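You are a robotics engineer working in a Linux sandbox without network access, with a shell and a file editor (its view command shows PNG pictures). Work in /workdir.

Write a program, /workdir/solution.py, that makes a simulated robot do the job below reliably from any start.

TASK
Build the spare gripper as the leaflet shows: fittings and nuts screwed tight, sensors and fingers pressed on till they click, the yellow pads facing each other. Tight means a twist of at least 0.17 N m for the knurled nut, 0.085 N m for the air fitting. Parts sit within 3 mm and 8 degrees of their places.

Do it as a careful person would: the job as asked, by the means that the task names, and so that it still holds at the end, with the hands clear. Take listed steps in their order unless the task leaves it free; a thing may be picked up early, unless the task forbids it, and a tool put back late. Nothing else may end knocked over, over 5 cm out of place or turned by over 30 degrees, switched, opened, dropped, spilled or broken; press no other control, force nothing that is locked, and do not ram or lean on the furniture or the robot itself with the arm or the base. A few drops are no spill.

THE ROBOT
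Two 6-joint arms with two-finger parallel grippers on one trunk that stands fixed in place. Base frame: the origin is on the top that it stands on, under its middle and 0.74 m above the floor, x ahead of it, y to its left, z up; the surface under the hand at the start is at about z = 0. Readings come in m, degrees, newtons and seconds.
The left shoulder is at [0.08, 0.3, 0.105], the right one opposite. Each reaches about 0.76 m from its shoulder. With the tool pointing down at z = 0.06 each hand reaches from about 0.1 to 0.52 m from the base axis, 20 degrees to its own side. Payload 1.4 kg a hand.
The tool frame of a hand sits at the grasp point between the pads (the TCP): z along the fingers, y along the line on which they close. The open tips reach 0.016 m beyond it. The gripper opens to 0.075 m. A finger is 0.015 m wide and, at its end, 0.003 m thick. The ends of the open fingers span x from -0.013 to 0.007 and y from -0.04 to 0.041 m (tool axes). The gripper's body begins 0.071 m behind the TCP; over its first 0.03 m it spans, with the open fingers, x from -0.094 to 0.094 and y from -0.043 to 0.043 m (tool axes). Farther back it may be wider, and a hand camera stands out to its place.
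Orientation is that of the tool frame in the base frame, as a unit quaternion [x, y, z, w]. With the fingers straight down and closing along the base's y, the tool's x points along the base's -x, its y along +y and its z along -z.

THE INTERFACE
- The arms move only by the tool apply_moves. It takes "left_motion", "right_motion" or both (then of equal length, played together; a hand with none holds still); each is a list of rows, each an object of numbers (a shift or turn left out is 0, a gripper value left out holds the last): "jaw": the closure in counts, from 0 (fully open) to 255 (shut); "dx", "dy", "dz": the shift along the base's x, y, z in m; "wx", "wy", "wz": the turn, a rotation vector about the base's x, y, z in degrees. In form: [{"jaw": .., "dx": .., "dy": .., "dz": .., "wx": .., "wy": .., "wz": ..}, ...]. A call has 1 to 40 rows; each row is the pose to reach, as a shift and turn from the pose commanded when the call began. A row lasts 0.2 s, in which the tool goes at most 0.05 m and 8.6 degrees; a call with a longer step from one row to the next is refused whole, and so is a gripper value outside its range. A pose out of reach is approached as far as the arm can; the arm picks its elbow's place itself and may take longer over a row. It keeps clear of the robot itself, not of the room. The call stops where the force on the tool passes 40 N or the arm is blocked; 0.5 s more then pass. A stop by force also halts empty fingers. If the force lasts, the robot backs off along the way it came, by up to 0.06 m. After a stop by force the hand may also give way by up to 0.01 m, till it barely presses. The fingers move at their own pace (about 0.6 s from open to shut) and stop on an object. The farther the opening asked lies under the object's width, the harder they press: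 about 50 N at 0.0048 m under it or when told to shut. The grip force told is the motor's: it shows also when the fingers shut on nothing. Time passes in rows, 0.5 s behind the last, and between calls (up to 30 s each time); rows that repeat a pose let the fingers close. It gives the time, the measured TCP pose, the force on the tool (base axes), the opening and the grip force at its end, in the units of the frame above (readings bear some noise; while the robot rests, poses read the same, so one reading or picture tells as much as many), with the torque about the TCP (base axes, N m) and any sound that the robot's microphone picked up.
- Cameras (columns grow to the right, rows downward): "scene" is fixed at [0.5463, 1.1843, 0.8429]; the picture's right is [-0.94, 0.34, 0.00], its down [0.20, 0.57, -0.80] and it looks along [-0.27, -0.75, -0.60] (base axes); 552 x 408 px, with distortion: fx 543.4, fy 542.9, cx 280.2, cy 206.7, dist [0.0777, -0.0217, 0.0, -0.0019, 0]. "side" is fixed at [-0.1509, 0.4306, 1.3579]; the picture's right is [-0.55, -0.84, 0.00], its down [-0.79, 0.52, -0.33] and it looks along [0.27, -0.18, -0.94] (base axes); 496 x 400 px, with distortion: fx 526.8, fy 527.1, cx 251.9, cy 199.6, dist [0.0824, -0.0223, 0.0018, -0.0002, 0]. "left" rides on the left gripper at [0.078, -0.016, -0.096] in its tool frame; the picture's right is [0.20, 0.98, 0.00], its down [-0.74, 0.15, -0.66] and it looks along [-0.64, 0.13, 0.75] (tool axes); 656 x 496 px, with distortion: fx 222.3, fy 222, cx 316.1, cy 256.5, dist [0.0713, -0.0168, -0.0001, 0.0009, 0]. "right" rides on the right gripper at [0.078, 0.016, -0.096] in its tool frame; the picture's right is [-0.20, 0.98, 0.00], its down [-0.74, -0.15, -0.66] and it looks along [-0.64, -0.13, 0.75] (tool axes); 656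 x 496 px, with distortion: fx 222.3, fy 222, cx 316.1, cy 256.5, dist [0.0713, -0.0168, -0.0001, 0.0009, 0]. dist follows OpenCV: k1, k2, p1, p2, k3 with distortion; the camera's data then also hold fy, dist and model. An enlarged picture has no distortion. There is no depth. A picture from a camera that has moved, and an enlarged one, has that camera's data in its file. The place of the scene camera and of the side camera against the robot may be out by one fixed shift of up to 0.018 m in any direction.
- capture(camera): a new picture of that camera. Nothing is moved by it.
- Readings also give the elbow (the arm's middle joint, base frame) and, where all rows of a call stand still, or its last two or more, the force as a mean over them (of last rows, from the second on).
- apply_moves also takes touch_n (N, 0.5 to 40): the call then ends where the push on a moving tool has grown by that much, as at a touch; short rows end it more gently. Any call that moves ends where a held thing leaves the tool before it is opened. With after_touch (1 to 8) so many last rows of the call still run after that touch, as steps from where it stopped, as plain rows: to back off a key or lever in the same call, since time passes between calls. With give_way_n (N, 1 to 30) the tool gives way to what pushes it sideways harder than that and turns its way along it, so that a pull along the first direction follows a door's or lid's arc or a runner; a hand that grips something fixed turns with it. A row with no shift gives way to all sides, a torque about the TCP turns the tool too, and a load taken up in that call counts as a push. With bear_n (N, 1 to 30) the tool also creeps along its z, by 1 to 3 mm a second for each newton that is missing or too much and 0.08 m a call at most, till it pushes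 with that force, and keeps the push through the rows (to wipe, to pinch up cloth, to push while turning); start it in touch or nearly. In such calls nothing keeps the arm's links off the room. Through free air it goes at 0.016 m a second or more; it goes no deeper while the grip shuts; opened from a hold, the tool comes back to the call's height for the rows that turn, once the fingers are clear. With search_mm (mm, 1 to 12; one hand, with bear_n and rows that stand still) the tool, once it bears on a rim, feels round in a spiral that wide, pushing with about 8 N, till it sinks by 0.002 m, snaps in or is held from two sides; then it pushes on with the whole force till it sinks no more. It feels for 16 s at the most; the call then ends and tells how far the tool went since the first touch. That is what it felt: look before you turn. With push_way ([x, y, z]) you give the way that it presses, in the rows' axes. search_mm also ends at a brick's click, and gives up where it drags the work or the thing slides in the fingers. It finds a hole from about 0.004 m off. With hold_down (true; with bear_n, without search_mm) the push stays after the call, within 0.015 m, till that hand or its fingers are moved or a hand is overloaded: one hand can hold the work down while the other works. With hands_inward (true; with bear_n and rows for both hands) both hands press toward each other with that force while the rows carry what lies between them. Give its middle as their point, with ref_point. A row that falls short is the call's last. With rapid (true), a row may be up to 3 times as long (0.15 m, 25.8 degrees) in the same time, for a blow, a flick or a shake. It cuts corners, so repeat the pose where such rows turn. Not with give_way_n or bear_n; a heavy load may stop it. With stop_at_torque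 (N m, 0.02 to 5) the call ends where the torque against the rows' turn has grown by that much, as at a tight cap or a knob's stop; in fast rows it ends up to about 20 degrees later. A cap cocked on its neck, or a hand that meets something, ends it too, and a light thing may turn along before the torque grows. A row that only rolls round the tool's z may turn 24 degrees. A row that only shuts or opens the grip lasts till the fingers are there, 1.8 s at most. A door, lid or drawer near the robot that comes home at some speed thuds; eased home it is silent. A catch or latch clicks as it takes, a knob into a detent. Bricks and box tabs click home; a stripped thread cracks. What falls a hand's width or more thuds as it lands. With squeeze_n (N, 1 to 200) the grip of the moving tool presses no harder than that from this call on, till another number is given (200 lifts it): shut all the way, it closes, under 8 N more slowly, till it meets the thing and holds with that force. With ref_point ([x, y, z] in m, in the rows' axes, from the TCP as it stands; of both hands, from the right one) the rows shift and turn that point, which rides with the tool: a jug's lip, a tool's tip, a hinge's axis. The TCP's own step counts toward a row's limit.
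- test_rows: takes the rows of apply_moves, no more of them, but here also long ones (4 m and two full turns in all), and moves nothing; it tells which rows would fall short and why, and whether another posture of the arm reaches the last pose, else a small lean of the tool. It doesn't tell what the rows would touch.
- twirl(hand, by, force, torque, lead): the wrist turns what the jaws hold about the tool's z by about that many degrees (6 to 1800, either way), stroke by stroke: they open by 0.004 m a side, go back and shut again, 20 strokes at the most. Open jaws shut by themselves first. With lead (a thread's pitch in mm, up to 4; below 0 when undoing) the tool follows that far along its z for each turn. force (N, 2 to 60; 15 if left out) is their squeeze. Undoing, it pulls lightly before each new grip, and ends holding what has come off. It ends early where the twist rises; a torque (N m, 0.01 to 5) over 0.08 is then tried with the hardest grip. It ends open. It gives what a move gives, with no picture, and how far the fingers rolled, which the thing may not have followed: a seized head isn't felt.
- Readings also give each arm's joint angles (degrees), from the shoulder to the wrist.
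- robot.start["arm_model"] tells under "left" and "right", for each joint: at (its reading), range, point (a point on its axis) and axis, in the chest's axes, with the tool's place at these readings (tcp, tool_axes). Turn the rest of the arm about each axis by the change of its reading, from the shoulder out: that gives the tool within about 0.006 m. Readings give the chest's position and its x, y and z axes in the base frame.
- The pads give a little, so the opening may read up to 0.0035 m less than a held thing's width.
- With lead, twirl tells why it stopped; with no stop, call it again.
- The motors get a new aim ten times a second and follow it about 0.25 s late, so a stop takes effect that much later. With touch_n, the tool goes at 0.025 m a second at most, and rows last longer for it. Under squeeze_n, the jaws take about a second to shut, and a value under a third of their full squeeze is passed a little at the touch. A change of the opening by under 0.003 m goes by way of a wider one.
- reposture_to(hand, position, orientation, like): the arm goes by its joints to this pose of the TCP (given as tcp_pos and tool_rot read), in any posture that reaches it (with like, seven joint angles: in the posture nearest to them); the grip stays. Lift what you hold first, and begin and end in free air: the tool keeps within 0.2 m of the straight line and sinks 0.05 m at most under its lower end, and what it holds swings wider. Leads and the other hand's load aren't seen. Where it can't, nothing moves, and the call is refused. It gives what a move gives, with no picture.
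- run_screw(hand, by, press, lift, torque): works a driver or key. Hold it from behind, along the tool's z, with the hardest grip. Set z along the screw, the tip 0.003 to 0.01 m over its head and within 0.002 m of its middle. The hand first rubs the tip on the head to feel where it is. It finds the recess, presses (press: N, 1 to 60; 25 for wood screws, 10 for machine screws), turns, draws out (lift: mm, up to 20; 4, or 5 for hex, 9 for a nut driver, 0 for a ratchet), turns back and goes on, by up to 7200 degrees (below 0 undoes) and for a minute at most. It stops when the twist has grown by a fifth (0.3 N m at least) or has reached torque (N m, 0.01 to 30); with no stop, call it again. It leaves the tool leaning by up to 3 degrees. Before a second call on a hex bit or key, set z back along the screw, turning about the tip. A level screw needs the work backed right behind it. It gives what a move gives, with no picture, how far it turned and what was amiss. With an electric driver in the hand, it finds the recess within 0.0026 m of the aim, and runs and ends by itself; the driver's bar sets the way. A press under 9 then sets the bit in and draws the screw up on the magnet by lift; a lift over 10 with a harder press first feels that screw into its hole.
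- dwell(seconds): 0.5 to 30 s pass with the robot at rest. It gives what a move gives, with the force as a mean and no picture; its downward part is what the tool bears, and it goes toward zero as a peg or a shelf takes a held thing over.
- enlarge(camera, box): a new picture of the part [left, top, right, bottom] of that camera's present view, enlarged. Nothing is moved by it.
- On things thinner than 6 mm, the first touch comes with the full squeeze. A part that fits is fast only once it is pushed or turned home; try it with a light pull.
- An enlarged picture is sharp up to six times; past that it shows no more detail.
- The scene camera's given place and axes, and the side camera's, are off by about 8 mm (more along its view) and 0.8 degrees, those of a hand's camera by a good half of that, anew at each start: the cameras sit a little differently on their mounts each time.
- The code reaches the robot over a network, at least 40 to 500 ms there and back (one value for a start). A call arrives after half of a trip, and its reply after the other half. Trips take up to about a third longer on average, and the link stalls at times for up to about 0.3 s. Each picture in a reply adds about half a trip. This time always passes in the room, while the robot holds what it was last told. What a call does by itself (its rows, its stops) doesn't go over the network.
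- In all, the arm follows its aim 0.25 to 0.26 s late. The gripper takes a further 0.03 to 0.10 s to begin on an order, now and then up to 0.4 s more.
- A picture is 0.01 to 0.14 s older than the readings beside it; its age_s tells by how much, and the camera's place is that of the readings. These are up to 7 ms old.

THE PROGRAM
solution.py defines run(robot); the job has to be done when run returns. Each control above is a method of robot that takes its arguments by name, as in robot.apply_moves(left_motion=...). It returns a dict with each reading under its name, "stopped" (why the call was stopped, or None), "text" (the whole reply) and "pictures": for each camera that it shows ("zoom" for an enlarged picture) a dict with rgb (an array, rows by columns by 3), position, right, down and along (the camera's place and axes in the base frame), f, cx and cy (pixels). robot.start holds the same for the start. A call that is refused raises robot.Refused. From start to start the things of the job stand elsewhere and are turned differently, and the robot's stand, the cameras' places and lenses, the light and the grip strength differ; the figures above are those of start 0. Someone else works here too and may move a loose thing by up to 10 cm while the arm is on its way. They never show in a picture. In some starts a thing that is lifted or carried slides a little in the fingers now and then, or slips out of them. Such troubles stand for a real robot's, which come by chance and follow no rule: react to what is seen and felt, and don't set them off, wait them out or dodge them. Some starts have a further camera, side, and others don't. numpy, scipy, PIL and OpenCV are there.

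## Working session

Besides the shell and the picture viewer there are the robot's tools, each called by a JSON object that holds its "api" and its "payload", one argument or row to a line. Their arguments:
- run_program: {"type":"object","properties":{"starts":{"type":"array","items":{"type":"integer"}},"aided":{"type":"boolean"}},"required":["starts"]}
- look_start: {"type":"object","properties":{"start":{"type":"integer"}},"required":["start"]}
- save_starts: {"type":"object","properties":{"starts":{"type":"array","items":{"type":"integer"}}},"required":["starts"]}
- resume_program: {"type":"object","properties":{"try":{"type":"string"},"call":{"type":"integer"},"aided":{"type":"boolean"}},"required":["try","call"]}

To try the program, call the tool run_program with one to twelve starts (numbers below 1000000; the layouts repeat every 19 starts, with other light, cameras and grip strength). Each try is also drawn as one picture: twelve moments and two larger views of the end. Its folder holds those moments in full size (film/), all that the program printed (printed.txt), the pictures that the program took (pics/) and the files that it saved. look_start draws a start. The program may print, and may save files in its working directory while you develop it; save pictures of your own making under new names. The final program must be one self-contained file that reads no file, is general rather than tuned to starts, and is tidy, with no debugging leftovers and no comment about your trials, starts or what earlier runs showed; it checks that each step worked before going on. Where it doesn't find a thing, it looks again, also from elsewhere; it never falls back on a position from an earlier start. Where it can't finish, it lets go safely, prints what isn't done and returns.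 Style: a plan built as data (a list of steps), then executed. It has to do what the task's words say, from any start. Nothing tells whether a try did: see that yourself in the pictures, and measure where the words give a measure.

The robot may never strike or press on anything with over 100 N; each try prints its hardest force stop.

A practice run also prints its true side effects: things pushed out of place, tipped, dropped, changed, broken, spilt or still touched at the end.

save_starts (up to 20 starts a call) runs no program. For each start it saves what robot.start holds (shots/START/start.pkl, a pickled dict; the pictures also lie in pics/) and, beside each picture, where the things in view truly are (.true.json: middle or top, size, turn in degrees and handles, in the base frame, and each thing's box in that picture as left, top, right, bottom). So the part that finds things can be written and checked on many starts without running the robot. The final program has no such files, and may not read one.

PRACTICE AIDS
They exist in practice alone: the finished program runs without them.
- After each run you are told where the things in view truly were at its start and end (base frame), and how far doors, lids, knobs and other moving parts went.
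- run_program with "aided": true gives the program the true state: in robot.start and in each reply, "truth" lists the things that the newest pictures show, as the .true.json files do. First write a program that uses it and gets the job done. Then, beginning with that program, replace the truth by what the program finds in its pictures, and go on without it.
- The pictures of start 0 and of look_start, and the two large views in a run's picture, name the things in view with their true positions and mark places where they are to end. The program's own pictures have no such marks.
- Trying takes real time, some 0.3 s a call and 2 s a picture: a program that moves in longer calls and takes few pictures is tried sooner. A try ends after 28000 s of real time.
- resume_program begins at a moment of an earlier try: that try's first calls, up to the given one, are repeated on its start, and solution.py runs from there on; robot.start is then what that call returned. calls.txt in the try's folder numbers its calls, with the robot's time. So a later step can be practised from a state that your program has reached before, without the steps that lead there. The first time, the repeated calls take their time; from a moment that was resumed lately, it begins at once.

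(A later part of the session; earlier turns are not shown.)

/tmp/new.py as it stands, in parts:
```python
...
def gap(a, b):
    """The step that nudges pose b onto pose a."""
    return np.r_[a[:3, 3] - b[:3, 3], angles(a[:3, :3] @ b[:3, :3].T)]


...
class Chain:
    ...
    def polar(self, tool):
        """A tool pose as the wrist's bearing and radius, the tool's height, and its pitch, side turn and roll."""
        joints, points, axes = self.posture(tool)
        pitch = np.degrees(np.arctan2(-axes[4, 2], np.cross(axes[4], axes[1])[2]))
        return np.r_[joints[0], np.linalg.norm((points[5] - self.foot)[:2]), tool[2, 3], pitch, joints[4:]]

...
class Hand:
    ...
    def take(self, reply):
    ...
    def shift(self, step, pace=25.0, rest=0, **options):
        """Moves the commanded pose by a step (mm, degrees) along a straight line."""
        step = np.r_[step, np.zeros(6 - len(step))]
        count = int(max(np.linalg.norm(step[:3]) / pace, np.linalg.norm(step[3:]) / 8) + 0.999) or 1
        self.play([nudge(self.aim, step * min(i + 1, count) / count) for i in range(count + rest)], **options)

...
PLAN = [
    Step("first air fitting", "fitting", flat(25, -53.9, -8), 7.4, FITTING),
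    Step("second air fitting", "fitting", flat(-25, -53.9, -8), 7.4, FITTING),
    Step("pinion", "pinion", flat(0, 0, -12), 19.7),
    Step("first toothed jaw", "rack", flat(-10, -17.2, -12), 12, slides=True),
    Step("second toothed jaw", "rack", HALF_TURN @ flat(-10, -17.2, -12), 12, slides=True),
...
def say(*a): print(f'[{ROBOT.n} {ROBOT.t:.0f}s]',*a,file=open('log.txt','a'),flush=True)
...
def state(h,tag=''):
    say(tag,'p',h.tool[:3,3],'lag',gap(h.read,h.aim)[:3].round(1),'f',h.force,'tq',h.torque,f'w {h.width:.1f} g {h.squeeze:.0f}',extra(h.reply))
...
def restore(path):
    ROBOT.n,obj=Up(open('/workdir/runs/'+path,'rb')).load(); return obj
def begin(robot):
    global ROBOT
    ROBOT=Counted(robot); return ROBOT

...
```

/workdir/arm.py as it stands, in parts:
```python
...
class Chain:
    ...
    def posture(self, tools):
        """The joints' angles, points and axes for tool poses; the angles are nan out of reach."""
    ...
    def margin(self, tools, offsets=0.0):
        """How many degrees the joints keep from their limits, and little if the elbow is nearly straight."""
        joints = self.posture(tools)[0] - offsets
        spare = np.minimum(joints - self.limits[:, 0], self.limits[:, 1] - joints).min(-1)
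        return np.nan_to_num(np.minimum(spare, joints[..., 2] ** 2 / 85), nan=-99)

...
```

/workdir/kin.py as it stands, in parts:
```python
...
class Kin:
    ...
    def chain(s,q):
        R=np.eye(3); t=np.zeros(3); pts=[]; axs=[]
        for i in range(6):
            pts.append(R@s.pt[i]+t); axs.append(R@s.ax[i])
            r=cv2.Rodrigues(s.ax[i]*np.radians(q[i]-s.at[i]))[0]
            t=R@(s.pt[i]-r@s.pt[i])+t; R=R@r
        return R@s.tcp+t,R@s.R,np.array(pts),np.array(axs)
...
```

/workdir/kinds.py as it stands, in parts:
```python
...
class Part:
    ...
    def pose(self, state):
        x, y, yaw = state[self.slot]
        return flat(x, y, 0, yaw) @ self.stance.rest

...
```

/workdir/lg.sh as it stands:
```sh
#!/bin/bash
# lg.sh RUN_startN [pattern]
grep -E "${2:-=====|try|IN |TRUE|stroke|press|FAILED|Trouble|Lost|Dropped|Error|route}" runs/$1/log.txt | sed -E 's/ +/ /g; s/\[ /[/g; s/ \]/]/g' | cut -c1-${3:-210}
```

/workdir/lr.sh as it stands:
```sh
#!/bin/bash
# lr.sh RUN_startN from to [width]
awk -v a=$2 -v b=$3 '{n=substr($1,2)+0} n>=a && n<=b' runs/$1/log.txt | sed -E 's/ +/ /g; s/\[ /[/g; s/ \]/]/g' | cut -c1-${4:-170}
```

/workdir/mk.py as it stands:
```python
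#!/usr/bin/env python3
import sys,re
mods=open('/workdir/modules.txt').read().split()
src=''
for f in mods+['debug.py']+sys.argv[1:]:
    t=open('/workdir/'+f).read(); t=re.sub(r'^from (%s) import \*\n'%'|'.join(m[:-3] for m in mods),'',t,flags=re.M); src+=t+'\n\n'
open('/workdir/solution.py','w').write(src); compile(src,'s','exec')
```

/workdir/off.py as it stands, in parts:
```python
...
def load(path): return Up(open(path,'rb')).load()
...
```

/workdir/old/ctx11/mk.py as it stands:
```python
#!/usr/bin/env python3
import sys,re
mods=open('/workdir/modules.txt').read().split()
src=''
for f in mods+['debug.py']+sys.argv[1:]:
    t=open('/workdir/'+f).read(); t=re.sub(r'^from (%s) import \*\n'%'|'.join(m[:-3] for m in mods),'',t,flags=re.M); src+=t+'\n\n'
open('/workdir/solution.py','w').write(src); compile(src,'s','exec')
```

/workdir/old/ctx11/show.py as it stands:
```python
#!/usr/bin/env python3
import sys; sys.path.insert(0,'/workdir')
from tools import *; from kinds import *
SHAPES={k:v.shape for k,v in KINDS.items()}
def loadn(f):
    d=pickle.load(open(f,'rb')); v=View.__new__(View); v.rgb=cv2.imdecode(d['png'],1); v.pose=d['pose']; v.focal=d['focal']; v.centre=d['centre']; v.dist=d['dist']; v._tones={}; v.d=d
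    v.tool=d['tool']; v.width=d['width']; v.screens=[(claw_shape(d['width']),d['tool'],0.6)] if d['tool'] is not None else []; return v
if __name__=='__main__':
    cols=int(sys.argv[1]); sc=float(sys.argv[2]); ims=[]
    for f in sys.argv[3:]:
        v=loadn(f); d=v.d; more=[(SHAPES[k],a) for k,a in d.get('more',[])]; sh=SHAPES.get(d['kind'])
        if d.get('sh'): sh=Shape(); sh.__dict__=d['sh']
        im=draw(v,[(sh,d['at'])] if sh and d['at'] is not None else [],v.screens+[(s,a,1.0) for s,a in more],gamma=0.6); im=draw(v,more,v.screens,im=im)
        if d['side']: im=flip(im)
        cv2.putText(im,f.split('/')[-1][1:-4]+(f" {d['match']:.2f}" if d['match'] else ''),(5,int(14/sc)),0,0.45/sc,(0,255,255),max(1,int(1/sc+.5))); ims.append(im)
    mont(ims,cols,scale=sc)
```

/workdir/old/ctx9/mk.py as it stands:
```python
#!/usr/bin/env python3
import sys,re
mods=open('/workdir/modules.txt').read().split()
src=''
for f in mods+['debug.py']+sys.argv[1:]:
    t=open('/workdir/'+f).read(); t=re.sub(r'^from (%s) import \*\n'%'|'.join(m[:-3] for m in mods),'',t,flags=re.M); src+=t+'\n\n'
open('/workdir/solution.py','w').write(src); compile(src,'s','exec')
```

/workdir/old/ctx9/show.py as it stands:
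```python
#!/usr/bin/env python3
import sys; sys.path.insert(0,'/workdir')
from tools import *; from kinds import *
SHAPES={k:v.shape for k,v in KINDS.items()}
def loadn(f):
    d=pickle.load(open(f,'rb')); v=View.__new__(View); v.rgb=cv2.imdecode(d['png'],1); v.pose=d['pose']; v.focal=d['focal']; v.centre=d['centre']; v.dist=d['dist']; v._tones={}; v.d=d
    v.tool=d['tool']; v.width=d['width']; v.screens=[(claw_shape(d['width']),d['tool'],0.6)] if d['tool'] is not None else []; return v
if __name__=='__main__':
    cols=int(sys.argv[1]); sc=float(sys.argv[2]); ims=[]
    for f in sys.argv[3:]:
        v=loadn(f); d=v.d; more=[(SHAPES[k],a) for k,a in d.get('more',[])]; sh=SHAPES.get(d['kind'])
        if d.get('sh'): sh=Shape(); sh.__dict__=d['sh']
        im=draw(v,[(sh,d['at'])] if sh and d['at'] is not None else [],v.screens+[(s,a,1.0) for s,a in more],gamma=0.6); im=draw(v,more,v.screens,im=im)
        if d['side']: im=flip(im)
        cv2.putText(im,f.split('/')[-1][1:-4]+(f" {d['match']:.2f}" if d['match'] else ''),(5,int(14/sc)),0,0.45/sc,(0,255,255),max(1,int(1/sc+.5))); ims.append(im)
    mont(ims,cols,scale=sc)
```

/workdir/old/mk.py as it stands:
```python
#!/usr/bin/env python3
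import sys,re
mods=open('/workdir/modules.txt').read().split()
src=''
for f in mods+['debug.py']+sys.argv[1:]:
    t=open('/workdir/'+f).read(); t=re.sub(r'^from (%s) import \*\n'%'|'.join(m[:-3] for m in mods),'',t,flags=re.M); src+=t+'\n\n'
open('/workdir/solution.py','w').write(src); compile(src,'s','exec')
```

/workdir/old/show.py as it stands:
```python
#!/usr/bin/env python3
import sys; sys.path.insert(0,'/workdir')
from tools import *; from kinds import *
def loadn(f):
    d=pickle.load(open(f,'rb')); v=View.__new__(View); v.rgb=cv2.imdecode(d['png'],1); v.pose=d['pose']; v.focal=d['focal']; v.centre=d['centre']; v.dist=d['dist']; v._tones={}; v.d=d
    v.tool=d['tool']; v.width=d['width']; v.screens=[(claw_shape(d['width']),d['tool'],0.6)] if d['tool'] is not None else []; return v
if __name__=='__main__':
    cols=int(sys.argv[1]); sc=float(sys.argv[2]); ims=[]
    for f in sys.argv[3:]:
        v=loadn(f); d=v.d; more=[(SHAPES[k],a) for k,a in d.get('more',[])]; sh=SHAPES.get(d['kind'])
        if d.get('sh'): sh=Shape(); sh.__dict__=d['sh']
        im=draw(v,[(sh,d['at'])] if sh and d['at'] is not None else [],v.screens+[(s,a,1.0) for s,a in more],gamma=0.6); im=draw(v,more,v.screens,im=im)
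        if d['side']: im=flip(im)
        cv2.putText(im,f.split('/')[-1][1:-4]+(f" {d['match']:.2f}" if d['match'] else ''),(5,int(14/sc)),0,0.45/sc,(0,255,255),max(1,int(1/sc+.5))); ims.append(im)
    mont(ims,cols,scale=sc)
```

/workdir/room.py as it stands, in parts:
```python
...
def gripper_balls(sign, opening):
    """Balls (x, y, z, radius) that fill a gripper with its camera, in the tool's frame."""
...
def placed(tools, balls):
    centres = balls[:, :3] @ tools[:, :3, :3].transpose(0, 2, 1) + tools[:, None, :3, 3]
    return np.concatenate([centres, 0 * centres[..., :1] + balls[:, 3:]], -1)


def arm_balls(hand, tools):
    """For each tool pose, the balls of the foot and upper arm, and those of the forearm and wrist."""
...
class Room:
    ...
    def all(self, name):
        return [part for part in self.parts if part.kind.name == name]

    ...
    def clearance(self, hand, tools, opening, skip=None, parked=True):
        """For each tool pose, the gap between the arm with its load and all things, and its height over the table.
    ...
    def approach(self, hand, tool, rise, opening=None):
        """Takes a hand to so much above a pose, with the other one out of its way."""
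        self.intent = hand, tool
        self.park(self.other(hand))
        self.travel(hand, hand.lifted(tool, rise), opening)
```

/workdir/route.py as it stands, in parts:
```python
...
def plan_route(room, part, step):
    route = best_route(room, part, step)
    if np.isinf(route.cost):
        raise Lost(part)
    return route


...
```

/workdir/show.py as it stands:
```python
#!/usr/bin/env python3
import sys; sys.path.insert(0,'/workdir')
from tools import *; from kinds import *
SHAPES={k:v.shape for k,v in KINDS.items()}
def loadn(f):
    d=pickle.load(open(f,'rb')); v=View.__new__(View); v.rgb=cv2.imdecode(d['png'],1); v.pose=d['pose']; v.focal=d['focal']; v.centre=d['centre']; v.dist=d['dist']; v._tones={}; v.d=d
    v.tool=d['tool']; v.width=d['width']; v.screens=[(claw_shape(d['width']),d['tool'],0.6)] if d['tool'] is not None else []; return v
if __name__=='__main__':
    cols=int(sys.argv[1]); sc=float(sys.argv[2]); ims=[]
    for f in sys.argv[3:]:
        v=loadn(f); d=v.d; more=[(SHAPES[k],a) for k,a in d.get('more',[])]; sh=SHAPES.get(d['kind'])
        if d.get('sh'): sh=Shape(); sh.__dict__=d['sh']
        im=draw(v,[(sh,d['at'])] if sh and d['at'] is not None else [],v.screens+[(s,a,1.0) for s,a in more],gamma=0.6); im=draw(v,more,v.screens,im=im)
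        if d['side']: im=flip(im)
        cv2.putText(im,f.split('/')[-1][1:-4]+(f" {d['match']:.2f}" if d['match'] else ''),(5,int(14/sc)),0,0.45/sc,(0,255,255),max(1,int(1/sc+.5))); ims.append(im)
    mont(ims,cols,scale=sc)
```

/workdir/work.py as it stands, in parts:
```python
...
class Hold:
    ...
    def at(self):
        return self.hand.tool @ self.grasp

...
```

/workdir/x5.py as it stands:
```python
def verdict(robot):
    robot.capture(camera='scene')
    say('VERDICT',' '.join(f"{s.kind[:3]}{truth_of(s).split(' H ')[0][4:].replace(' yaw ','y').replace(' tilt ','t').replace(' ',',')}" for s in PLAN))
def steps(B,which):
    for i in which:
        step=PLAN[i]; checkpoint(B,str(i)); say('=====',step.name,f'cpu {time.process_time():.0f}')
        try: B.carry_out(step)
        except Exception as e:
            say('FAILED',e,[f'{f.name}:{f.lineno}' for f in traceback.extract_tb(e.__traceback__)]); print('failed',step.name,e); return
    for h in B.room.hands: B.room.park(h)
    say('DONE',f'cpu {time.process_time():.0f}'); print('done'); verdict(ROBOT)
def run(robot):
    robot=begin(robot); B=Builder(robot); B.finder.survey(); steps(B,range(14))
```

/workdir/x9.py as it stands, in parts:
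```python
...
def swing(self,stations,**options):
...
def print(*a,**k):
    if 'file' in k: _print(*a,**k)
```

```bash
cd /workdir; export OMP_NUM_THREADS=1; ./lr.sh 034_start211 500 548 150 | grep -vE "travel"; ./lr.sh 034_start211 653 700 150 | grep -vE "travel"; ./lg.sh 034_start211 'VERDICT|CHECK [a-z]' 400; grep -E "^ *(128[6-9]|129[0-4]) " runs/034_start212/calls.txt | cut -c1-250; ./show.py 3 0.6 runs/034_start212/n1289_see.pkl runs/034_start211/n05[5]*_housing.pkl runs/034_start211/n06[4-9]*_housing.pkl
```

```text
[502 788s] housing [-0.13 -0.03 -0.04 0.02 -0.02 -0.04] 0.69
[502 788s] held 0.71 news [0.05 -0.23 -1.46 0.25 -2.09 0.] surprise 1.6 taken [-0.48 -0.01 -0. 0.27 -0.68 0.01]
[502 788s] range dowel 0.07 [5.98 0.68 12.37]
[507 793s] housing [0.11 -0.86 0.01 -0.15 -0.18 -0.09] 0.68
[507 793s] held 0.61 news [0.46 -0.19 -2.37 -0.41 -2.7 0.] surprise 2.2 taken [-0.47 0.04 -0.04 0.1 -0.79 0.01]
[512 800s] try 0 settled [0.47 -0.02 0.37] landed [0.83 0.43 4.98] end [0.22 0.53 -0.27 -0.15 -0.09 0.1] f [1.7 -1.2 2.6] 
[517 804s] housing [-0.33 0.75 -0.2 0.11 0.04 0.06] 0.62
[517 804s] CHECK dowel [0.66 0.51 -0.29] 0.56 TRUE [0.8 0.9 0.] yaw 128 tilt 180 H [0.276, 0.004] 73.0
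[517 804s] CHECKPOINT 7
[517 804s] ===== cover cpu 130 None
[519 808s] see cover [0.45 3.8 1.39 0.58 -0.78 0.43] 0.87 0.81
[519 808s] route left 6.0 lean 0 None
[519 808s] eased [0. 0. 0. 0. 0. -0.]
[522 811s] see cover [-0.93 -0.55 0.6 0.39 -0.76 -0.02] 0.83 0.76
[522 811s] at grasp [0.02 0.48 -0.58 0.05 -0.1 0.09] true [-0.9 -3.2] yaw -85.0 tilt 0
[523 814s] gripped p [406.2 230.69 29.28] lag [-0.2 0.5 0.1] f [0.8 -0.1 0.9] tq [0. -0.06 0.04] w 55.7 g 51 
[526 816s] held 0.78 news [-0.71 0.06 -0.43 -0.73 0.37 -0.16] surprise 1.1 taken [-0.76 0.04 -0.32 -0.35 0.31 -0.14]
[528 819s] housing [0.82 1.27 -0.53 0.09 0.06 -0.05] 0.71
[528 819s] held 0.77 news [-0.7 0.05 -0.74 -0.79 0.39 -0.19] surprise 2.1 taken [-0.78 0.05 -0.55 -0.44 0.34 -0.18]
[533 824s] housing [1.12 1.03 0.4 -0.06 -0.17 0.18] 0.69
[533 824s] held 0.81 news [-0.8 0.08 -0.56 -0.82 0.42 -0.19] surprise 1.7 taken [-0.86 0.07 -0.43 -0.46 0.36 -0.17]
[541 834s] try 0 settled [-0.67 -0.34 -1.47] landed [0.89 -0.46 21.19] end [0.36 -0.95 20.15 -1.56 1.12 0.21] f [-0.3 -1.2 11.2] 
[544 837s] housing [-1.09 -0.75 -0.35 -0.07 0.26 -0.11] 0.72
[544 837s] held 0.81 news [-0.67 0.11 -0.73 -0.8 1.55 -0.18] surprise 4.1 taken [-0.77 0.1 -0.52 -0.48 1.34 -0.15]
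[653 951s] try 13 settled [0.42 -1.23 -0.84] landed [-0.84 0.24 13.41] end [-0.84 0.24 13.41 0.41 -0.3 0.17] f [-0.8 0.8 1.2] 
[653 951s] TROUBLE the cover doesn't go in in ['mount', 'fetch', 'lower']
[657 958s] held 0.82 news [-0.54 0.06 -0.85 -0.71 1.84 -0.22] surprise 4.9 taken [-0.67 0.07 -0.55 -0.41 1.55 -0.19]
[661 962s] set down [0.97 -2.63 -0.8 -0.13 0.02 -0.21]
[668 975s] see cover [-1.12 0.72 0.82 -0.38 0.21 0.14] 0.87 0.79
[668 975s] route right 6.1 lean 0 None
[668 975s] eased [0. 0. 0. 0. 0. 0.]
[672 979s] see cover [-0.9 0.41 0.22 -0.02 0.16 0.18] 0.8 0.6
[672 979s] at grasp [-0.48 0.4 -0.93 -0.2 0.1 0.19] true [1. -0.9] yaw -136.0 tilt 0
[673 981s] gripped p [128.73 -91.45 16.6] lag [-0.9 0.1 -0.8] f [-0.2 0.3 1.3] tq [-0.02 0.08 -0.01] w 55.5 g 50 
[676 983s] held 0.81 news [0.14 0.01 -1.03 -0.43 0.08 0.02] surprise 2.0 taken [-0.04 -0.06 -0.63 -0.09 -0.03 -0.01]
[678 988s] housing [-1.66 -3.34 -0.3 0.15 -0.15 0.29] 0.7
[678 988s] held 0.78 news [0.37 0.27 -1.37 -1.28 0.57 0.02] surprise 4.4 taken [0.1 0.09 -0.82 -0.32 0.31 -0.01]
[684 993s] housing [0.24 0.17 0.14 0.13 0.18 0.03] 0.72
[684 993s] held 0.83 news [0.14 0.09 -0.97 -0.58 0.29 -0.06] surprise 2.0 taken [-0.03 0.01 -0.61 -0.21 0.16 -0.08]
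[692 1003s] try 0 settled [-0.1 -0.95 0.99] landed [-0.21 -0.06 19.25] end [-0.47 -0.29 -0.9 0.12 0.43 0.12] f [1.6 3.3 2.8] 
[697 1008s] housing [-1.27 -0.12 0.05 -0.13 0.86 0.19] 0.65
[697 1008s] CHECK cover [-0.56 -0.4 -0.59] 0.83 TRUE [-0.6 -0.6 0.] yaw -180 tilt 0 H [0.276, 0.004] 73.0
[697 1008s] CHECKPOINT 8
[697 1008s] ===== first knurled nut cpu 142 None
[700 1019s] see nut [0.09 0.87 -1.77 -0.72 0.52 -0.63] 0.69 0.7
[700 1019s] route left -2.1 lean 0 None
[700 1019s] eased [0. 0. 0. 0. 0. 0.]
[117 219s] CHECK fitting [0.1 -0.39 0.05] 0.65 TRUE [0.3 -0.5 0.] yaw 108 tilt 0 H [0.276, 0.004] 73.0
[223 389s] CHECK fitting [0.04 -0.06 -0.37] 0.65 TRUE [-0. -0.2 0.] yaw -160 tilt 0 H [0.276, 0.004] 73.0
[254 425s] CHECK pinion [-0.13 -0.03 0.07] 0.72 TRUE [-0.6 -0.6 0.] yaw 83 tilt 0 H [0.276, 0.004] 73.0
[291 468s] CHECK rack [0.18 -0.84 0.41] 0.62 TRUE [-0.2 0.1 0.] yaw 0 tilt 0 H [0.276, 0.004] 73.0
[325 509s] CHECK rack [0.37 -0.2 -0.05] 0.59 TRUE [0.6 0.3 0.] yaw -1 tilt 0 H [0.276, 0.004] 73.0
[371 566s] CHECK dowel [0.13 0.17 0.18] 0.59 TRUE [-0.4 -0.5 0.] yaw 74 tilt 0 H [0.276, 0.004] 73.0
[517 804s] CHECK dowel [0.66 0.51 -0.29] 0.56 TRUE [0.8 0.9 0.] yaw 128 tilt 180 H [0.276, 0.004] 73.0
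[697 1008s] CHECK cover [-0.56 -0.4 -0.59] 0.83 TRUE [-0.6 -0.6 0.] yaw -180 tilt 0 H [0.276, 0.004] 73.0
[838 1222s] CHECK nut [0.19 0.05 -0.22] 0.74 TRUE [0.1 0.3 0.] yaw -93 tilt 0 H [0.276, 0.005] 72.0
[1030 1533s] CHECK nut [-0.08 -0.01 -0.16] 0.77 TRUE [0.6 -0.8 0.] yaw -162 tilt 0 H [0.276, 0.005] 72.0
[1064 1579s] CHECK sensor [0.22 -0.42 0.89] 0.68 TRUE [-0.6 -0.5 0.] yaw -110 tilt 0 H [0.276, 0.005] 72.0
[1162 1753s] CHECK sensor [-0.23 -0.58 1.08] 0.72 TRUE [0.1 -0.8 0.] yaw 4 tilt 0 H [0.276, 0.005] 72.0
[1239 1875s] CHECK finger [-0.41 0.37 -0.51] 0.65 TRUE [0.3 -0.7 0.] yaw 0 tilt 0 H [0.276, 0.005] 72.0
[1466 2434s] VERDICT fit,[,0.2,-0.3,,0.,]y108t0 fit,[,0.9,-0.6,,0.,]y-159t0 pin,[,0.3,-0.3,,0.,]y84t0 rac,[-0.9,-0.4,,0.,]y0t0 rac,[,0.6,-0.5,,0.,]y0t0 dow,[,0.2,-0.2,,0.,]y75t0 dow,[,0.5,-0.4,,0.,]y128t180 cov,[-0.6,-0.6,,0.,]y-180t0 nut,[0.1,0.3,0.,]y-93t0 nut,[,0.6,-0.8,,0.,]y-162t0 sen,[-0.6,-0.5,,0.,]y-110t0 sen,[,0.1,-0.8,,0.,]y4t0 fin,[,0.3,-0.7,,0.,]y0t0 fin,[-69.9,-16.5,,,0.,]y-180t0
1286 2061.3 s apply_moves
1287 2061.5 s enlarge
1288 2067.8 s apply_moves
1289 2068.1 s enlarge
1290 2069.5 s apply_moves
1291 2070.6 s apply_moves
1292 2071.5 s apply_moves
1293 2072.4 s apply_moves
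1294 2073.6 s apply_moves
```

View /workdir/v/a.png

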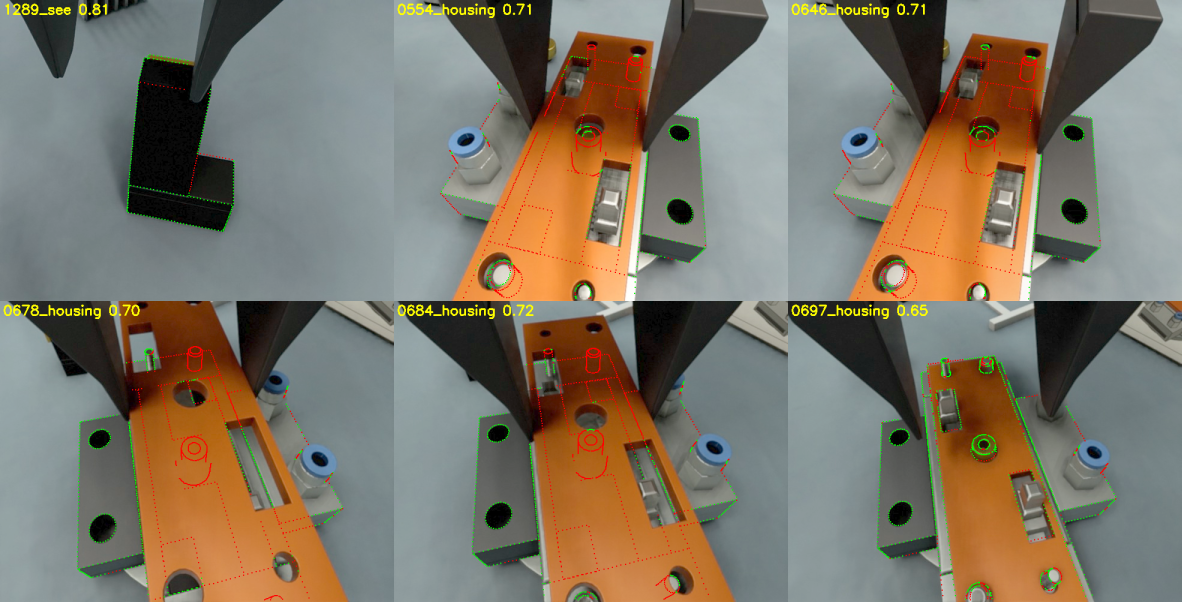

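```bash
cd /workdir; export OMP_NUM_THREADS=1; ./mk.py x5.py; cat arm.py; diff old/ctx12/room.py room.py | head -40; cat > t92.py <<'E'
from off import *
import show
B=load('runs/034_start212/ck_12.pk')[1]; room=B.room; h=room.hands[0]
v=show.loadn('runs/034_start212/n1289_see.pkl'); t=v.tool; print(t.round(2))
tools=np.array([pose(-Z*d)@t for d in (0,5,10,17,45)])
print(h.chain.posture(tools)[0].round(1), h.margin(tools))
g=gripper_balls(1,37); base,fore=arm_balls(h,tools); P=placed(tools,g)
for i in range(5):
    D=np.linalg.norm(P[i][:,None,:3]-base[i][None,:,:3],axis=-1)-P[i][:,None,3]-base[i][None,:,3]; a,b=np.unravel_index(D.argmin(),D.shape); print(D.min().round(1),g[a],b,base[i][b].round(),P[i][a].round())
print(room.clearance(h,tools,37.5,room.all('finger')[0]),[p.middle for p in room.all('finger')])
E
python3 t92.py; ls runs/034_start212/film | head -30; ls runs/034_start212/pics | wc -l
```

```text
from geo import *

DOWN = np.diag([-1.0, 1.0, -1.0])
JOINTS = [0, 1, 3, 4, 5, 6]


def upright(place, yaw, lean=0.0):
    """A tool pose that points down, turned by yaw and leaning about the line on which the fingers close."""
    return pose(place, turn(Z * yaw) @ turn(-Y * lean) @ DOWN)


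def dot(a, b):
    return (a * b).sum(-1, keepdims=True)


class Chain:
    """An arm's kinematics: a turning foot, three joints in one upright plane, a side joint and a roll."""

    def __init__(self, model, chest, tool):
        points = (np.array(model["point"])[JOINTS] + chest) * 1000
        wrist = points[5] + tool[:3, 2] * ((points[4] - points[5]) @ tool[:3, 2])
        self.foot, self.wrist = points[0] * (1, 1, 0), carry(inv(tool), wrist) * (1, 0, 1)
        self.shoulder = np.linalg.norm((points[1] - points[0])[:2]), points[1, 2]
        self.upper, self.fore, self.drop = np.linalg.norm(np.diff([*points[1:4], wrist], axis=0), axis=1)
        joints, _, axes = self.posture(tool)
        signs = np.sign(dot(axes, np.array(model["axis"])[JOINTS]))
        self.limits = np.sort(joints[:, None] + signs * (np.array(model["range"]) - np.c_[model["at"]])[JOINTS])
        self.limits[0] = np.clip(self.limits[0], -125, 125)

    def posture(self, tools):
        """The joints' angles, points and axes for tool poses; the angles are nan out of reach."""
        wrist, back = tools[..., :3, 3] + tools[..., :3, :3] @ self.wrist, -tools[..., :3, 2]
        bearing = np.arctan2(wrist[..., 1:2] - self.foot[1], wrist[..., :1] - self.foot[0])
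        out, across = X * np.cos(bearing) + Y * np.sin(bearing), Y * np.cos(bearing) - X * np.sin(bearing)
        pitch = np.arctan2(dot(back, out), back[..., 2:])
        ahead, up = out * np.cos(pitch) - Z * np.sin(pitch), out * np.sin(pitch) + Z * np.cos(pitch)
        shoulder, knuckle = self.foot + out * self.shoulder[0] + Z * self.shoulder[1], wrist + self.drop * up
        span = np.linalg.norm(knuckle - shoulder, axis=-1, keepdims=True)
        cosine = (self.upper ** 2 + span ** 2 - self.fore ** 2) / (2 * self.upper * span)
        upper = np.arctan2(dot(knuckle - shoulder, out), (knuckle - shoulder)[..., 2:]) - np.arccos(cosine.clip(-1, 1))
        elbow = shoulder + self.upper * (out * np.sin(upper) + Z * np.cos(upper))
        fore = np.where(cosine < 1, np.arctan2(dot(knuckle - elbow, out), (knuckle - elbow)[..., 2:]), np.nan)
        roll = np.arctan2(dot(ahead, -tools[..., :3, 1]), dot(ahead, -tools[..., :3, 0]))
        joints = np.concatenate([bearing, upper, fore - upper, pitch - fore, np.arcsin(dot(back, -across).clip(-1, 1)), roll], -1)
        points = np.stack([0 * out + self.foot, shoulder, elbow, knuckle, wrist, wrist], -2)
        return np.degrees(joints), points, np.stack([0 * out + Z, across, across, across, ahead, back], -2)

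    def margin(self, tools, offsets=0.0):
        """How many degrees the joints keep from their limits, and little if the elbow is nearly straight."""
        joints = self.posture(tools)[0] - offsets
        spare = np.minimum(joints - self.limits[:, 0], self.limits[:, 1] - joints).min(-1)
        return np.nan_to_num(np.minimum(spare, joints[..., 2] ** 2 / 85), nan=-99)

    def slopes(self, tool):
        """The tool's step (mm, degrees) for one degree of each joint."""
        _, points, axes = self.posture(tool)
        return np.r_[np.radians(np.cross(axes, tool[:3, 3] - points)).T, axes.T]

    def polar(self, tool):
        """A tool pose as the wrist's bearing and radius, the tool's height, and its pitch, side turn and roll."""
        joints, points, axes = self.posture(tool)
        pitch = np.degrees(np.arctan2(-axes[4, 2], np.cross(axes[4], axes[1])[2]))
        return np.r_[joints[0], np.linalg.norm((points[5] - self.foot)[:2]), tool[2, 3], pitch, joints[4:]]

    def tool(self, polar):
        bearing, radius, height, pitch, side, roll = polar
        rot = turn(Z * bearing) @ turn(Y * pitch) @ turn(X * side) @ turn(Z * roll) @ DOWN
        place = self.foot + turn(Z * bearing) @ X * radius - rot @ self.wrist
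        return pose((place[0], place[1], height), rot)

    def sweep(self, start, end, pace=1.0):
        """Tool poses along the arm's natural way between two, at pace 1 as the rows of a move."""
        a, b = self.polar(start), self.polar(end)
        fine = [self.tool(a + (b - a) * share) for share in np.linspace(0, 1, 5)]
        steps = np.array([gap(after, before) for before, after in zip(fine, fine[1:])])
        count = int(4 * np.linalg.norm((steps / (36, 36, 36, 7.5, 7.5, 7.5)).reshape(-1, 3), axis=1).max() / pace) + 1
        return [self.tool(a + (b - a) * (i + 1) / count) for i in range(count)]
118c118,119
<         return sum(15 * near(tools, tool, 30, 20) + 5 * near(tools, tool, 30, 179) for whose, tool in self.shunned if whose is hand)
---
>         return sum(cost * near(tools, tool, 30, 20) + 5 * near(tools, tool, 30, 179)
>                    for whose, tool, cost in self.shunned if whose is hand)
142c143,144
<                 between(np.hstack([body, forearm]), rest) - 10, between(balls[:, :len(gripper):2], base)]
---
>                 between(np.hstack([body, forearm]), rest) - 22,
>                 between(np.hstack([balls[:, :len(gripper):2], forearm[:, -2:]]), base) - 8]
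151c153,154
<             away = [clear[end] - 2 + 0.3 * np.linalg.norm(tools[:, :3, 3] - tools[end, :3, 3], axis=1) for end in (0, -1)]
---
>             ends = [(clear[end] - 2, np.linalg.norm(tools[:, :3, 3] - tools[end, :3, 3], axis=1)) for end in (0, -1)]
>             wanted = np.min([np.minimum(there + 0.3 * away, 16) for there, away in ends], 0)
153,155c156,159
<             spare = (clear - np.minimum(np.minimum(*away), 16)).min() - 50 * (margins.min() < min(margins[0], 0) - 2)
<             ways.append((np.nan_to_num(spare, nan=-99), stations))
<             if spare >= 0:
---
>             lack = np.nan_to_num(wanted - clear, nan=99) + 50 * (margins.min() < min(margins[0], 0) - 2)
>             cost = sum(half.max().clip(0) for half in np.array_split(lack + 2 * (np.minimum(wanted, 5) - clear).clip(0), 2))
>             ways.append((np.nan_to_num(cost, nan=999), -lack.max(), stations))
>             if cost <= 0:
157c161
<         spare, stations = max(ways, key=lambda way: way[0])
---
>         _, spare, stations = min(ways, key=lambda way: way[0])
172c176,178
<         for height in (0, 60, 85, 100, 120, 145, 170, 200)[2 * far:]:
---
>         levels = (0, 60, 85, 100, 120, 145, 170, 200)[2 * far:]
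>         uneven = [pair for level in levels[2::2] for pair in ((level, levels[0]), (levels[0], level))]
>         for heights in [(level, level) for level in levels] + uneven:
174c180,181
<                 yield [hand.lifted(hand.chain.tool(polar), max(height - polar[2], 0)) for polar in polars] + [goal]
---
>                 rises = (np.linspace(*heights, len(polars)) - polars[:, 2]).clip(0)
>                 yield [hand.lifted(hand.chain.tool(polar), rise) for polar, rise in zip(polars, rises)] + [goal]
[[ -0.6   -0.79   0.08 192.73]
 [ -0.79   0.61   0.11 339.92]
 [ -0.13   0.    -0.99  83.33]
 [  0.     0.     0.     1.  ]]
[[  21.1  -28.1  120.4  -98.9    4.1   31.3]
 [  21.1  -28.   121.5 -100.1    4.1   31.3]
 [  21.1  -27.9  122.6 -101.3    4.1   31.3]
 [  21.1  -27.7  124.1 -103.     4.1   31.3]
 [  21.1  -26.4  129.9 -110.1    4.1   31.3]] [22.19 23.34 24.51 26.18 29.63]
26.0 [  88.  -16. -108.   24.] 2 [ 78. 307. 105.  64.] [144. 249. 178.  24.]
22.9 [  88.  -16. -108.   24.] 2 [ 78. 307. 105.  64.] [144. 249. 173.  24.]
19.9 [  88.  -16. -108.   24.] 2 [ 78. 307. 105.  64.] [144. 249. 168.  24.]
15.9 [  88.  -16. -108.   24.] 2 [ 78. 307. 105.  64.] [144. 249. 161.  24.]
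3.9 [  88.  -16. -108.   24.] 2 [ 78. 307. 105.  64.] [144. 249. 133.  24.]
(array([-0.29, -4.73, -6.61, -6.61, -8.46]), array([67.15, 62.15, 57.15, 50.15, 22.15])) [array([ 92.25, 103.43,  34.  ]), array([213.8 , 327.16,  34.  ])]
00_0s.png
01_51s.png
02_172s.png
03_291s.png
04_452s.png
05_697s.png
06_1054s.png
07_1283s.png
08_1583s.png
09_1899s.png
10_2445s.png
11_2759s.png
866
```

```bash
cd /workdir; export OMP_NUM_THREADS=1; cat > x10.py <<'E'
def run(robot):
    robot=begin(robot); B=restore('034_start212/ck_12.pk'); room=B.room
    for h in room.hands:
        want=h.aim; h.robot=robot; h.take(robot.start); h.aim=h.read
        h.swing([pose(Z*70)@h.read]); h.swing([pose(Z*40)@want,want]); state(h,'back')
    h=room.hands[0]; part=room.all('finger')[1]; route=plan_route(room,part,PLAN[12]); grasp=part.at@route.grasp
    old=h.swing
    def sw(st,**o):
        say('stations',[s[:3,3].round().tolist() for s in st],[h.chain.polar(s).round().tolist() for s in st]); old(st,**o)
    h.swing=sw
    room.approach(h,grasp,45,37.5); state(h,'arrived'); say(h.reply['left_joint angles'],h.chain.posture(h.aim)[0],h.chain.posture(h.read)[0],gap(h.read,h.aim))
    for c in ('scene','left'): robot.capture(camera=c)
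    h.take(robot.dwell(seconds=1)); state(h,'dwelt')
    h.shift(Z*30); state(h,'up'); say(gap(h.read,h.aim))
E
./mk.py x10.py
```

```text
(no output)
```

{"api": "run_program", "payload": {
  "starts": [212],
  "aided": true
}}

```text
start 212: the program ran to its end; ended at 17 s after 9 calls; force stops 0; side effects: none; picture: runs/035_start212/film.png
truly, at the start (base frame, m): gripper housing middle [0.336, -0.096, 0.03], turned -95.0 degrees; pinion middle [0.397, 0.062, 0.013], turned 70.0 degrees; gripper cover middle [0.375, 0.179, 0.016], turned -109.0 degrees; toothed jaw middle [0.216, 0.017, 0.018], turned -67.0 degrees; dowel pin middle [0.475, -0.073, 0.014], turned -149.0 degrees; toothed jaw middle [0.462, 0.337, 0.018], turned 178.0 degrees; dowel pin middle [0.421, -0.395, 0.014], turned 22.0 degrees; gripper finger middle [0.091, 0.105, 0.034], turned -115.0 degrees; knurled nut middle [0.073, -0.125, 0.009], turned -49.0 degrees; air fitting middle [0.193, -0.081, 0.018], turned 42.0 degrees; jaw sensor middle [0.454, -0.157, 0.024], turned -93.0 degrees; gripper finger middle [0.211, 0.328, 0.034], turned 54.0 degrees; knurled nut middle [0.22, -0.181, 0.009], turned 113.0 degrees; air fitting middle [0.452, -0.198, 0.018], turned 162.0 degrees; jaw sensor middle [0.165, -0.158, 0.024], turned -130.0 degrees; pin holder middle [0.353, -0.27, 0.013], turned -90.0 degrees
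truly, at the end (base frame, m): gripper housing middle [0.336, -0.096, 0.03], turned -95.0 degrees; pinion middle [0.397, 0.062, 0.013], turned 70.0 degrees; gripper cover middle [0.375, 0.179, 0.016], turned -109.0 degrees; toothed jaw middle [0.216, 0.017, 0.018], turned -67.0 degrees; dowel pin middle [0.475, -0.073, 0.014], turned -149.0 degrees; toothed jaw middle [0.462, 0.337, 0.018], turned 178.0 degrees; dowel pin middle [0.421, -0.395, 0.014], turned 22.0 degrees; gripper finger middle [0.091, 0.105, 0.034], turned -115.0 degrees; knurled nut middle [0.073, -0.125, 0.009], turned -49.0 degrees; air fitting middle [0.193, -0.081, 0.018], turned 42.0 degrees; jaw sensor middle [0.454, -0.157, 0.024], turned -93.0 degrees; gripper finger middle [0.211, 0.328, 0.034], turned 54.0 degrees; knurled nut middle [0.22, -0.181, 0.009], turned 113.0 degrees; air fitting middle [0.452, -0.198, 0.018], turned 162.0 degrees; jaw sensor middle [0.165, -0.158, 0.024], turned -130.0 degrees; heat sink middle [0.233, 0.458, 0.027], turned -86.0 degrees
```

```bash
cd /workdir; cat runs/035_start212/log.txt | cut -c1-500; ls runs/035_start212/pics
```

```text
[1288 1s] STOP left left hand out of reach, approached as far as the arm can: row 2 (row 2: joint 4 at its end (1 is at the shoulder); short by 0.03 m and 0.0 degrees)
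[1289 5s] back p [380.63 -71.58  75.25] lag [-9.4  1.6 -6.4] f [ 2.3 -2.2  0.4] tq [ 0.   -0.01 -0.02] w 74.8 g 0 
[1290 6s] STOP right right hand out of reach, approached as far as the arm can: row 1 (row 1: joint 4 at its end (1 is at the shoulder); short by 0.008 m and 0.0 degrees)
[1291 8s] STOP right right hand out of reach, approached as far as the arm can: row 6 (row 6: joint 4 at its end (1 is at the shoulder); short by 0.032 m and 1.0 degrees)
[1291 8s] back p [ 253.3  -319.06  193.1 ] lag [0. 0. 0.] f [ 0.9 -0.4  0.4] tq [0.05 0.05 0.02] w 74.9 g 0 right hand out of reach, approached as far as the arm can: row 6 (row 6: joint 4 at its end (1 is at the shoulder); short by 0.032 m and 1.0 degrees)
[1291 8s] travel left 7 2.0 [206.78 330.8   84.93]
[1291 8s] stations [[377.0, -80.0, 127.0], [206.0, 335.0, 121.0], [207.0, 335.0, 86.0]] [[-42.0, 463.0, 127.0, -7.0, -10.0, 100.0], [18.0, 158.0, 121.0, -9.0, 4.0, 37.0], [18.0, 158.0, 86.0, -9.0, 4.0, 37.0]]
[1292 13s] arrived p [199.51 328.31  87.17] lag [-7.5 -2.3  1.8] f [1.7 2.2 1.8] tq [-0.04 -0.05 -0.05] w 37.1 g 0 
[1292 13s] [-20.3, -28.7, 0.0, 133.6, 67.5, 92.5, 34.5] [  18.32  -28.37  119.97 -100.68    4.4    36.52] [ 20.19 -28.74 119.86 -98.77   2.48  34.67] [-7.54 -2.33  1.79 -2.04  0.9  -0.23]
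[1295 16s] dwelt p [199.33 328.39  87.  ] lag [-7.7 -2.2  1.6] f [0.1 1.2 0.9] tq [-0.02  0.05  0.01] w 37.1 g 0 
[1296 17s] up p [199.65 328.44 114.93] lag [-7.7 -2.3 -0.5] f [ 0.1 -0.1 -1.2] tq [ 0.   -0.03 -0.03] w 37.1 g 0 
[1296 17s] [-7.74 -2.33 -0.51 -2.16  1.09 -0.07]
000_left.json
000_left.png
000_right.json
000_right.png
000_scene.json
000_scene.png
000_side.json
000_side.png
008_scene.json
008_scene.png
009_left.json
009_left.png
```

```bash
cd /workdir; export OMP_NUM_THREADS=1; ./lr.sh 034_start214 783 880 130 | grep -vE "eased|held|housing" | head -60; echo; ./lr.sh 034_start215 866 905 150; ./lr.sh 034_start212 160 176 130 | grep -v STOP
```

```text
[783 1362s] INJECT drop nut 8 16 [294.96 -135.5 61.23]
[786 1364s] INJECT now [([382.0, 201.0, 30.0], 71.0, 0), ([285.0, -149.0, 12.0], -40.0, 90), ([389.0, 273.0, 55.0], 153.0, 0)]
[786 1364s] TROUBLE the nut has left the fingers in ['mount', 'fetch', 'set_down', 'approach', 'travel', 'swing']
[788 1366s] travel right 1 29.8 [357.27 -149.66 110.27]
[790 1370s] travel right 1 24.4 [245.84 -205.36 126.05]
[792 1372s] travel right 1 13.2 [225. -320. 165.]
[793 1375s] travel left 1 15.0 [121.84 -53.96 109.41]
[795 1379s] travel left 1 21.6 [265.26 -63.24 103.6]
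[797 1382s] travel left 1 14.0 [225. 320. 165.]
[798 1391s] travel right 1 14.4 [339.09 -133.86 101.03]
[800 1394s] inspect nut 1 (283, -146) -> 0 [284.55 -151.56 -2.51] proof 0.62 true [0.4 2.6] yaw -40.0 tilt 90
[800 1394s] found nut 0 [284.47 -151.81 8.9] 1 0.62 true [0.5 2.8] yaw -40.0 tilt 90
[800 1394s] travel right 1 14.1 [225. -320. 165.]
[801 1399s] travel left 2 2.0 [285.32 -150.94 68.93]
[803 1403s] see nut [-5.4 2.27 -4.19 0.23 0.47 0.27] 0.32 0.43
[803 1403s] TROUBLE the nut isn't where it was in ['mount', 'fetch', 'pick', 'see']
[805 1406s] travel left 1 2.0 [225. 320. 165.]
[806 1411s] travel right 1 14.5 [368.27 -217.05 122.52]
[808 1416s] travel right 1 60.9 [256.14 -180.47 119.35]
[810 1418s] travel right 1 12.7 [225. -320. 165.]
[811 1422s] travel left 1 13.5 [225.2 -75.57 102.38]
[813 1426s] travel left 1 35.3 [342.76 -46.44 113.68]
[815 1430s] travel left 1 24.8 [314.16 -186.56 120.25]
[817 1438s] inspect nut 0 (284, -147) -> 1 [281.93 -147.92 5.46] proof 0.79 true [3.1 -1.1] yaw -40.0 tilt 90
[817 1438s] found nut 1 [280.77 -148.59 12.1] -131 0.79 true [4.2 -0.4] yaw -40.0 tilt 90
[817 1438s] travel left 1 14.0 [225. 320. 165.]
[818 1447s] travel right 30 -11.1 [272.77 -157.77 64.17]
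[820 1452s] see nut [3.93 1.44 0.72 -0.97 0.85 -0.27] 0.64 0.69
[820 1452s] route right 48.4 lean 45 [250. 60. 0.]
[823 1456s] see nut [-0.44 -1.18 1.51 0.25 -0.22 0.38] 0.58 0.57
[823 1456s] at grasp [0.22 -0.44 0.78 0.19 -0.36 0.69] true [1.4 -0.6] yaw -40.0 tilt 90
[824 1457s] gripped p [275.19 -157.52 17.91] lag [0. -0.3 -0.4] f [-0.3 -0.1 -0.7] tq [0.03 -0.04 -0.01] w 22.5 g 54 
[827 1459s] travel right 30 -14.9 [255.48 56.86 45.17]
[827 1459s] TROUBLE there is no clear way for the right arm in ['mount', 'fetch', 'set_down', 'approach', 'travel']
[829 1462s] travel right 42 -5.7 [242.09 -216.97 43.42]
[834 1474s] set down [0.26 0.1 -1.6 -0.03 -0.28 0.09]
[838 1477s] travel right 1 10.2 [225. -320. 165.]
[839 1483s] travel left 2 2.0 [241.58 -216.43 64.17]
[841 1488s] see nut [-0.7 -3.25 2.5 0.31 0.34 1.9] 0.7 0.63
[841 1488s] route left 45.4 lean 45 [235. 225. 0.]
[844 1492s] see nut [0.65 1.44 0.09 0.93 1.06 1.74] 0.58 0.59
[846 1494s] at grasp [-0.25 -0.78 1.87 -0.03 -0.05 -0.06] true [4.7 -2.6] yaw -133.0 tilt 90
[847 1495s] gripped p [241.23 -217.73 17.2] lag [0. 0.3 -1.1] f [0.1 0.7 0.] tq [-0.05 -0.07 0.01] w 22.5 g 54 
[850 1497s] travel left 2 2.0 [234.71 221.11 45.81]
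[855 1506s] set down [-0. -0.71 1.35 -0.18 -0.3 0.19]
[859 1510s] travel left 1 3.7 [235. 224.29 69.]
[861 1514s] see nut [4.67 0.57 -3.07 -0.59 -0.44 0.68] 0.73 0.78
[861 1514s] route left -4.8 lean 0 None
[864 1517s] see nut [0.89 1.2 -2.89 -0.4 -0.65 0.16] 0.76 0.73
[865 1518s] at grasp [0.37 0.44 -0.66 -0. -0.05 0.06] true [2.7 -3.2] yaw -103.0 tilt 0
[866 1520s] gripped p [236.89 225.06 23.75] lag [-0.4 0. 0.1] f [-0.8 -0.9 -0.1] tq [-0.01 0.04 -0.02] w 22.2 g 54 
[869 1521s] travel left 1 3.2 [367.04 132.51 106.88]
[877 1530s] range nut 0.92 [0.46 5.55 14.92]

[866 1185s] inspect sensor 1 (516, -357) -> 1 [517.18 -353.09 9.18] proof 0.79 true [-2.2 4.1] yaw 76.0 tilt 90
[866 1185s] found sensor 1 [517.22 -353.11 7.95] -16 0.79 true [-2.2 4.1] yaw 76.0 tilt 90
[866 1185s] travel right 30 -1.6 [514.51 -352.34 60.29]
[868 1192s] see sensor [-5.12 2.14 0.77 -0.36 -1.34 0.61] 0.68 0.34
[868 1192s] route right 180.7 lean 135 [250. -83.75 7.95]
[868 1192s] eased [0. 0. 0. -0. -0. 0.]
[872 1196s] see sensor [0.64 -0.79 -0.09 0.02 0.06 -0.59] 0.84 0.2
[877 1200s] at grasp [-0.11 -1.76 -5.96 -0.48 -0.59 -0.81] true [0.8 3.3] yaw 76.0 tilt 90
[877 1200s] TROUBLE the fingers don't get down to the sensor in ['mount', 'fetch', 'pick']
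[879 1202s] travel right 42 -1.8 [511.45 -351.58 60.29]
[881 1206s] see sensor [0.34 0.7 0.75 0.16 0.57 -0.27] 0.82 0.18
[881 1206s] TROUBLE the sensor isn't where it was in ['mount', 'fetch', 'pick', 'plan_route']
[883 1210s] travel right 30 -0.9 [403.37 -467.05 136.44]
[885 1214s] travel right 1 75.0 [438.34 -328.85 201.88]
[887 1219s] travel right 1 36.6 [426.95 -365.06 101.49]
[889 1222s] travel right 1 33.2 [535.66 -378.02 151.38]
[891 1226s] travel right 1 30.8 [491.52 -421.48 95.99]
[893 1233s] inspect sensor 1 (515, -353) -> 1 [515.96 -354.67 9.47] proof 0.74 true [-1. 6.7] yaw 76.0 tilt 90
[893 1233s] found sensor 1 [516.27 -354.72 7.95] -15 0.74 true [-1.3 6.7] yaw 76.0 tilt 90
[893 1233s] travel right 1 1.6 [513.55 -353.98 60.29]
[895 1238s] see sensor [-4.55 3.65 0.2 -0.29 -1.09 0.16] 0.68 0.34
[895 1238s] route right 283.5 lean 135 [250. -83.75 7.95]
[895 1238s] eased [0. 0. 0. 0. -0. 0.]
[899 1242s] see sensor [0.85 0.09 -0.14 0.16 0.57 -0.68] 0.81 0.24
[902 1245s] stuck [-0.16 -1.59 -14.66 -0.54 0.33 -1.36] 2 [-7.7 -4.3 30.6]
[902 1245s] TROUBLE the right hand doesn't get to its place in ['mount', 'fetch', 'pick', 'settle']
[904 1247s] TROUBLE the sensor isn't where it was in ['mount', 'fetch', 'pick', 'plan_route']
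[160 327s] see fitting [0.57 0.11 -0.55 0.33 0.26 -0.04] 0.61 0.73
[160 327s] route right 95.2 lean 90 [236.81 148.19 9.01]
[160 327s] eased [0. 0. 0. 0. 0. 0.]
[163 331s] see fitting [0.5 0.46 -0.33 -0.16 0.75 0.18] 0.64 0.62
[164 332s] at grasp [-0.1 -0.09 0.03 0.26 0.18 0.03] true [0.6 3.5] yaw 102.0 tilt 90
[165 334s] gripped p [416.54 -208.63 18.41] lag [-0.5 0.5 0.2] f [-1.2 -0.6 0.1] tq [0.02 0.01 0.] w 19.4 g 58 
[168 336s] held 0.54 news [-1.06 -0.52 0.9 2.24 -0.41 0.29] surprise 4.7 taken [-0.33 -0.18 0.08 0.93 -0.27 -0.03]
[168 336s] travel right 11 0.9 [250.31 134.58 44.14]
[170 344s] held 0.63 news [-1.4 -0.36 1.56 0.46 -0.01 -0.17] surprise 1.8 taken [-0.28 -0.13 0.22 0.21 0.01 -0.22]
[174 348s] stuck [4.71 14.59 -30.96 0.49 -0.26 -0.26] 0 [-1. -2.3 0.4]
[174 348s] TROUBLE the right hand doesn't get to its place in ['mount', 'fetch', 'set_down', 'settle']
[176 350s] travel right 1 2.0 [160.21 -60.52 44.19]
```

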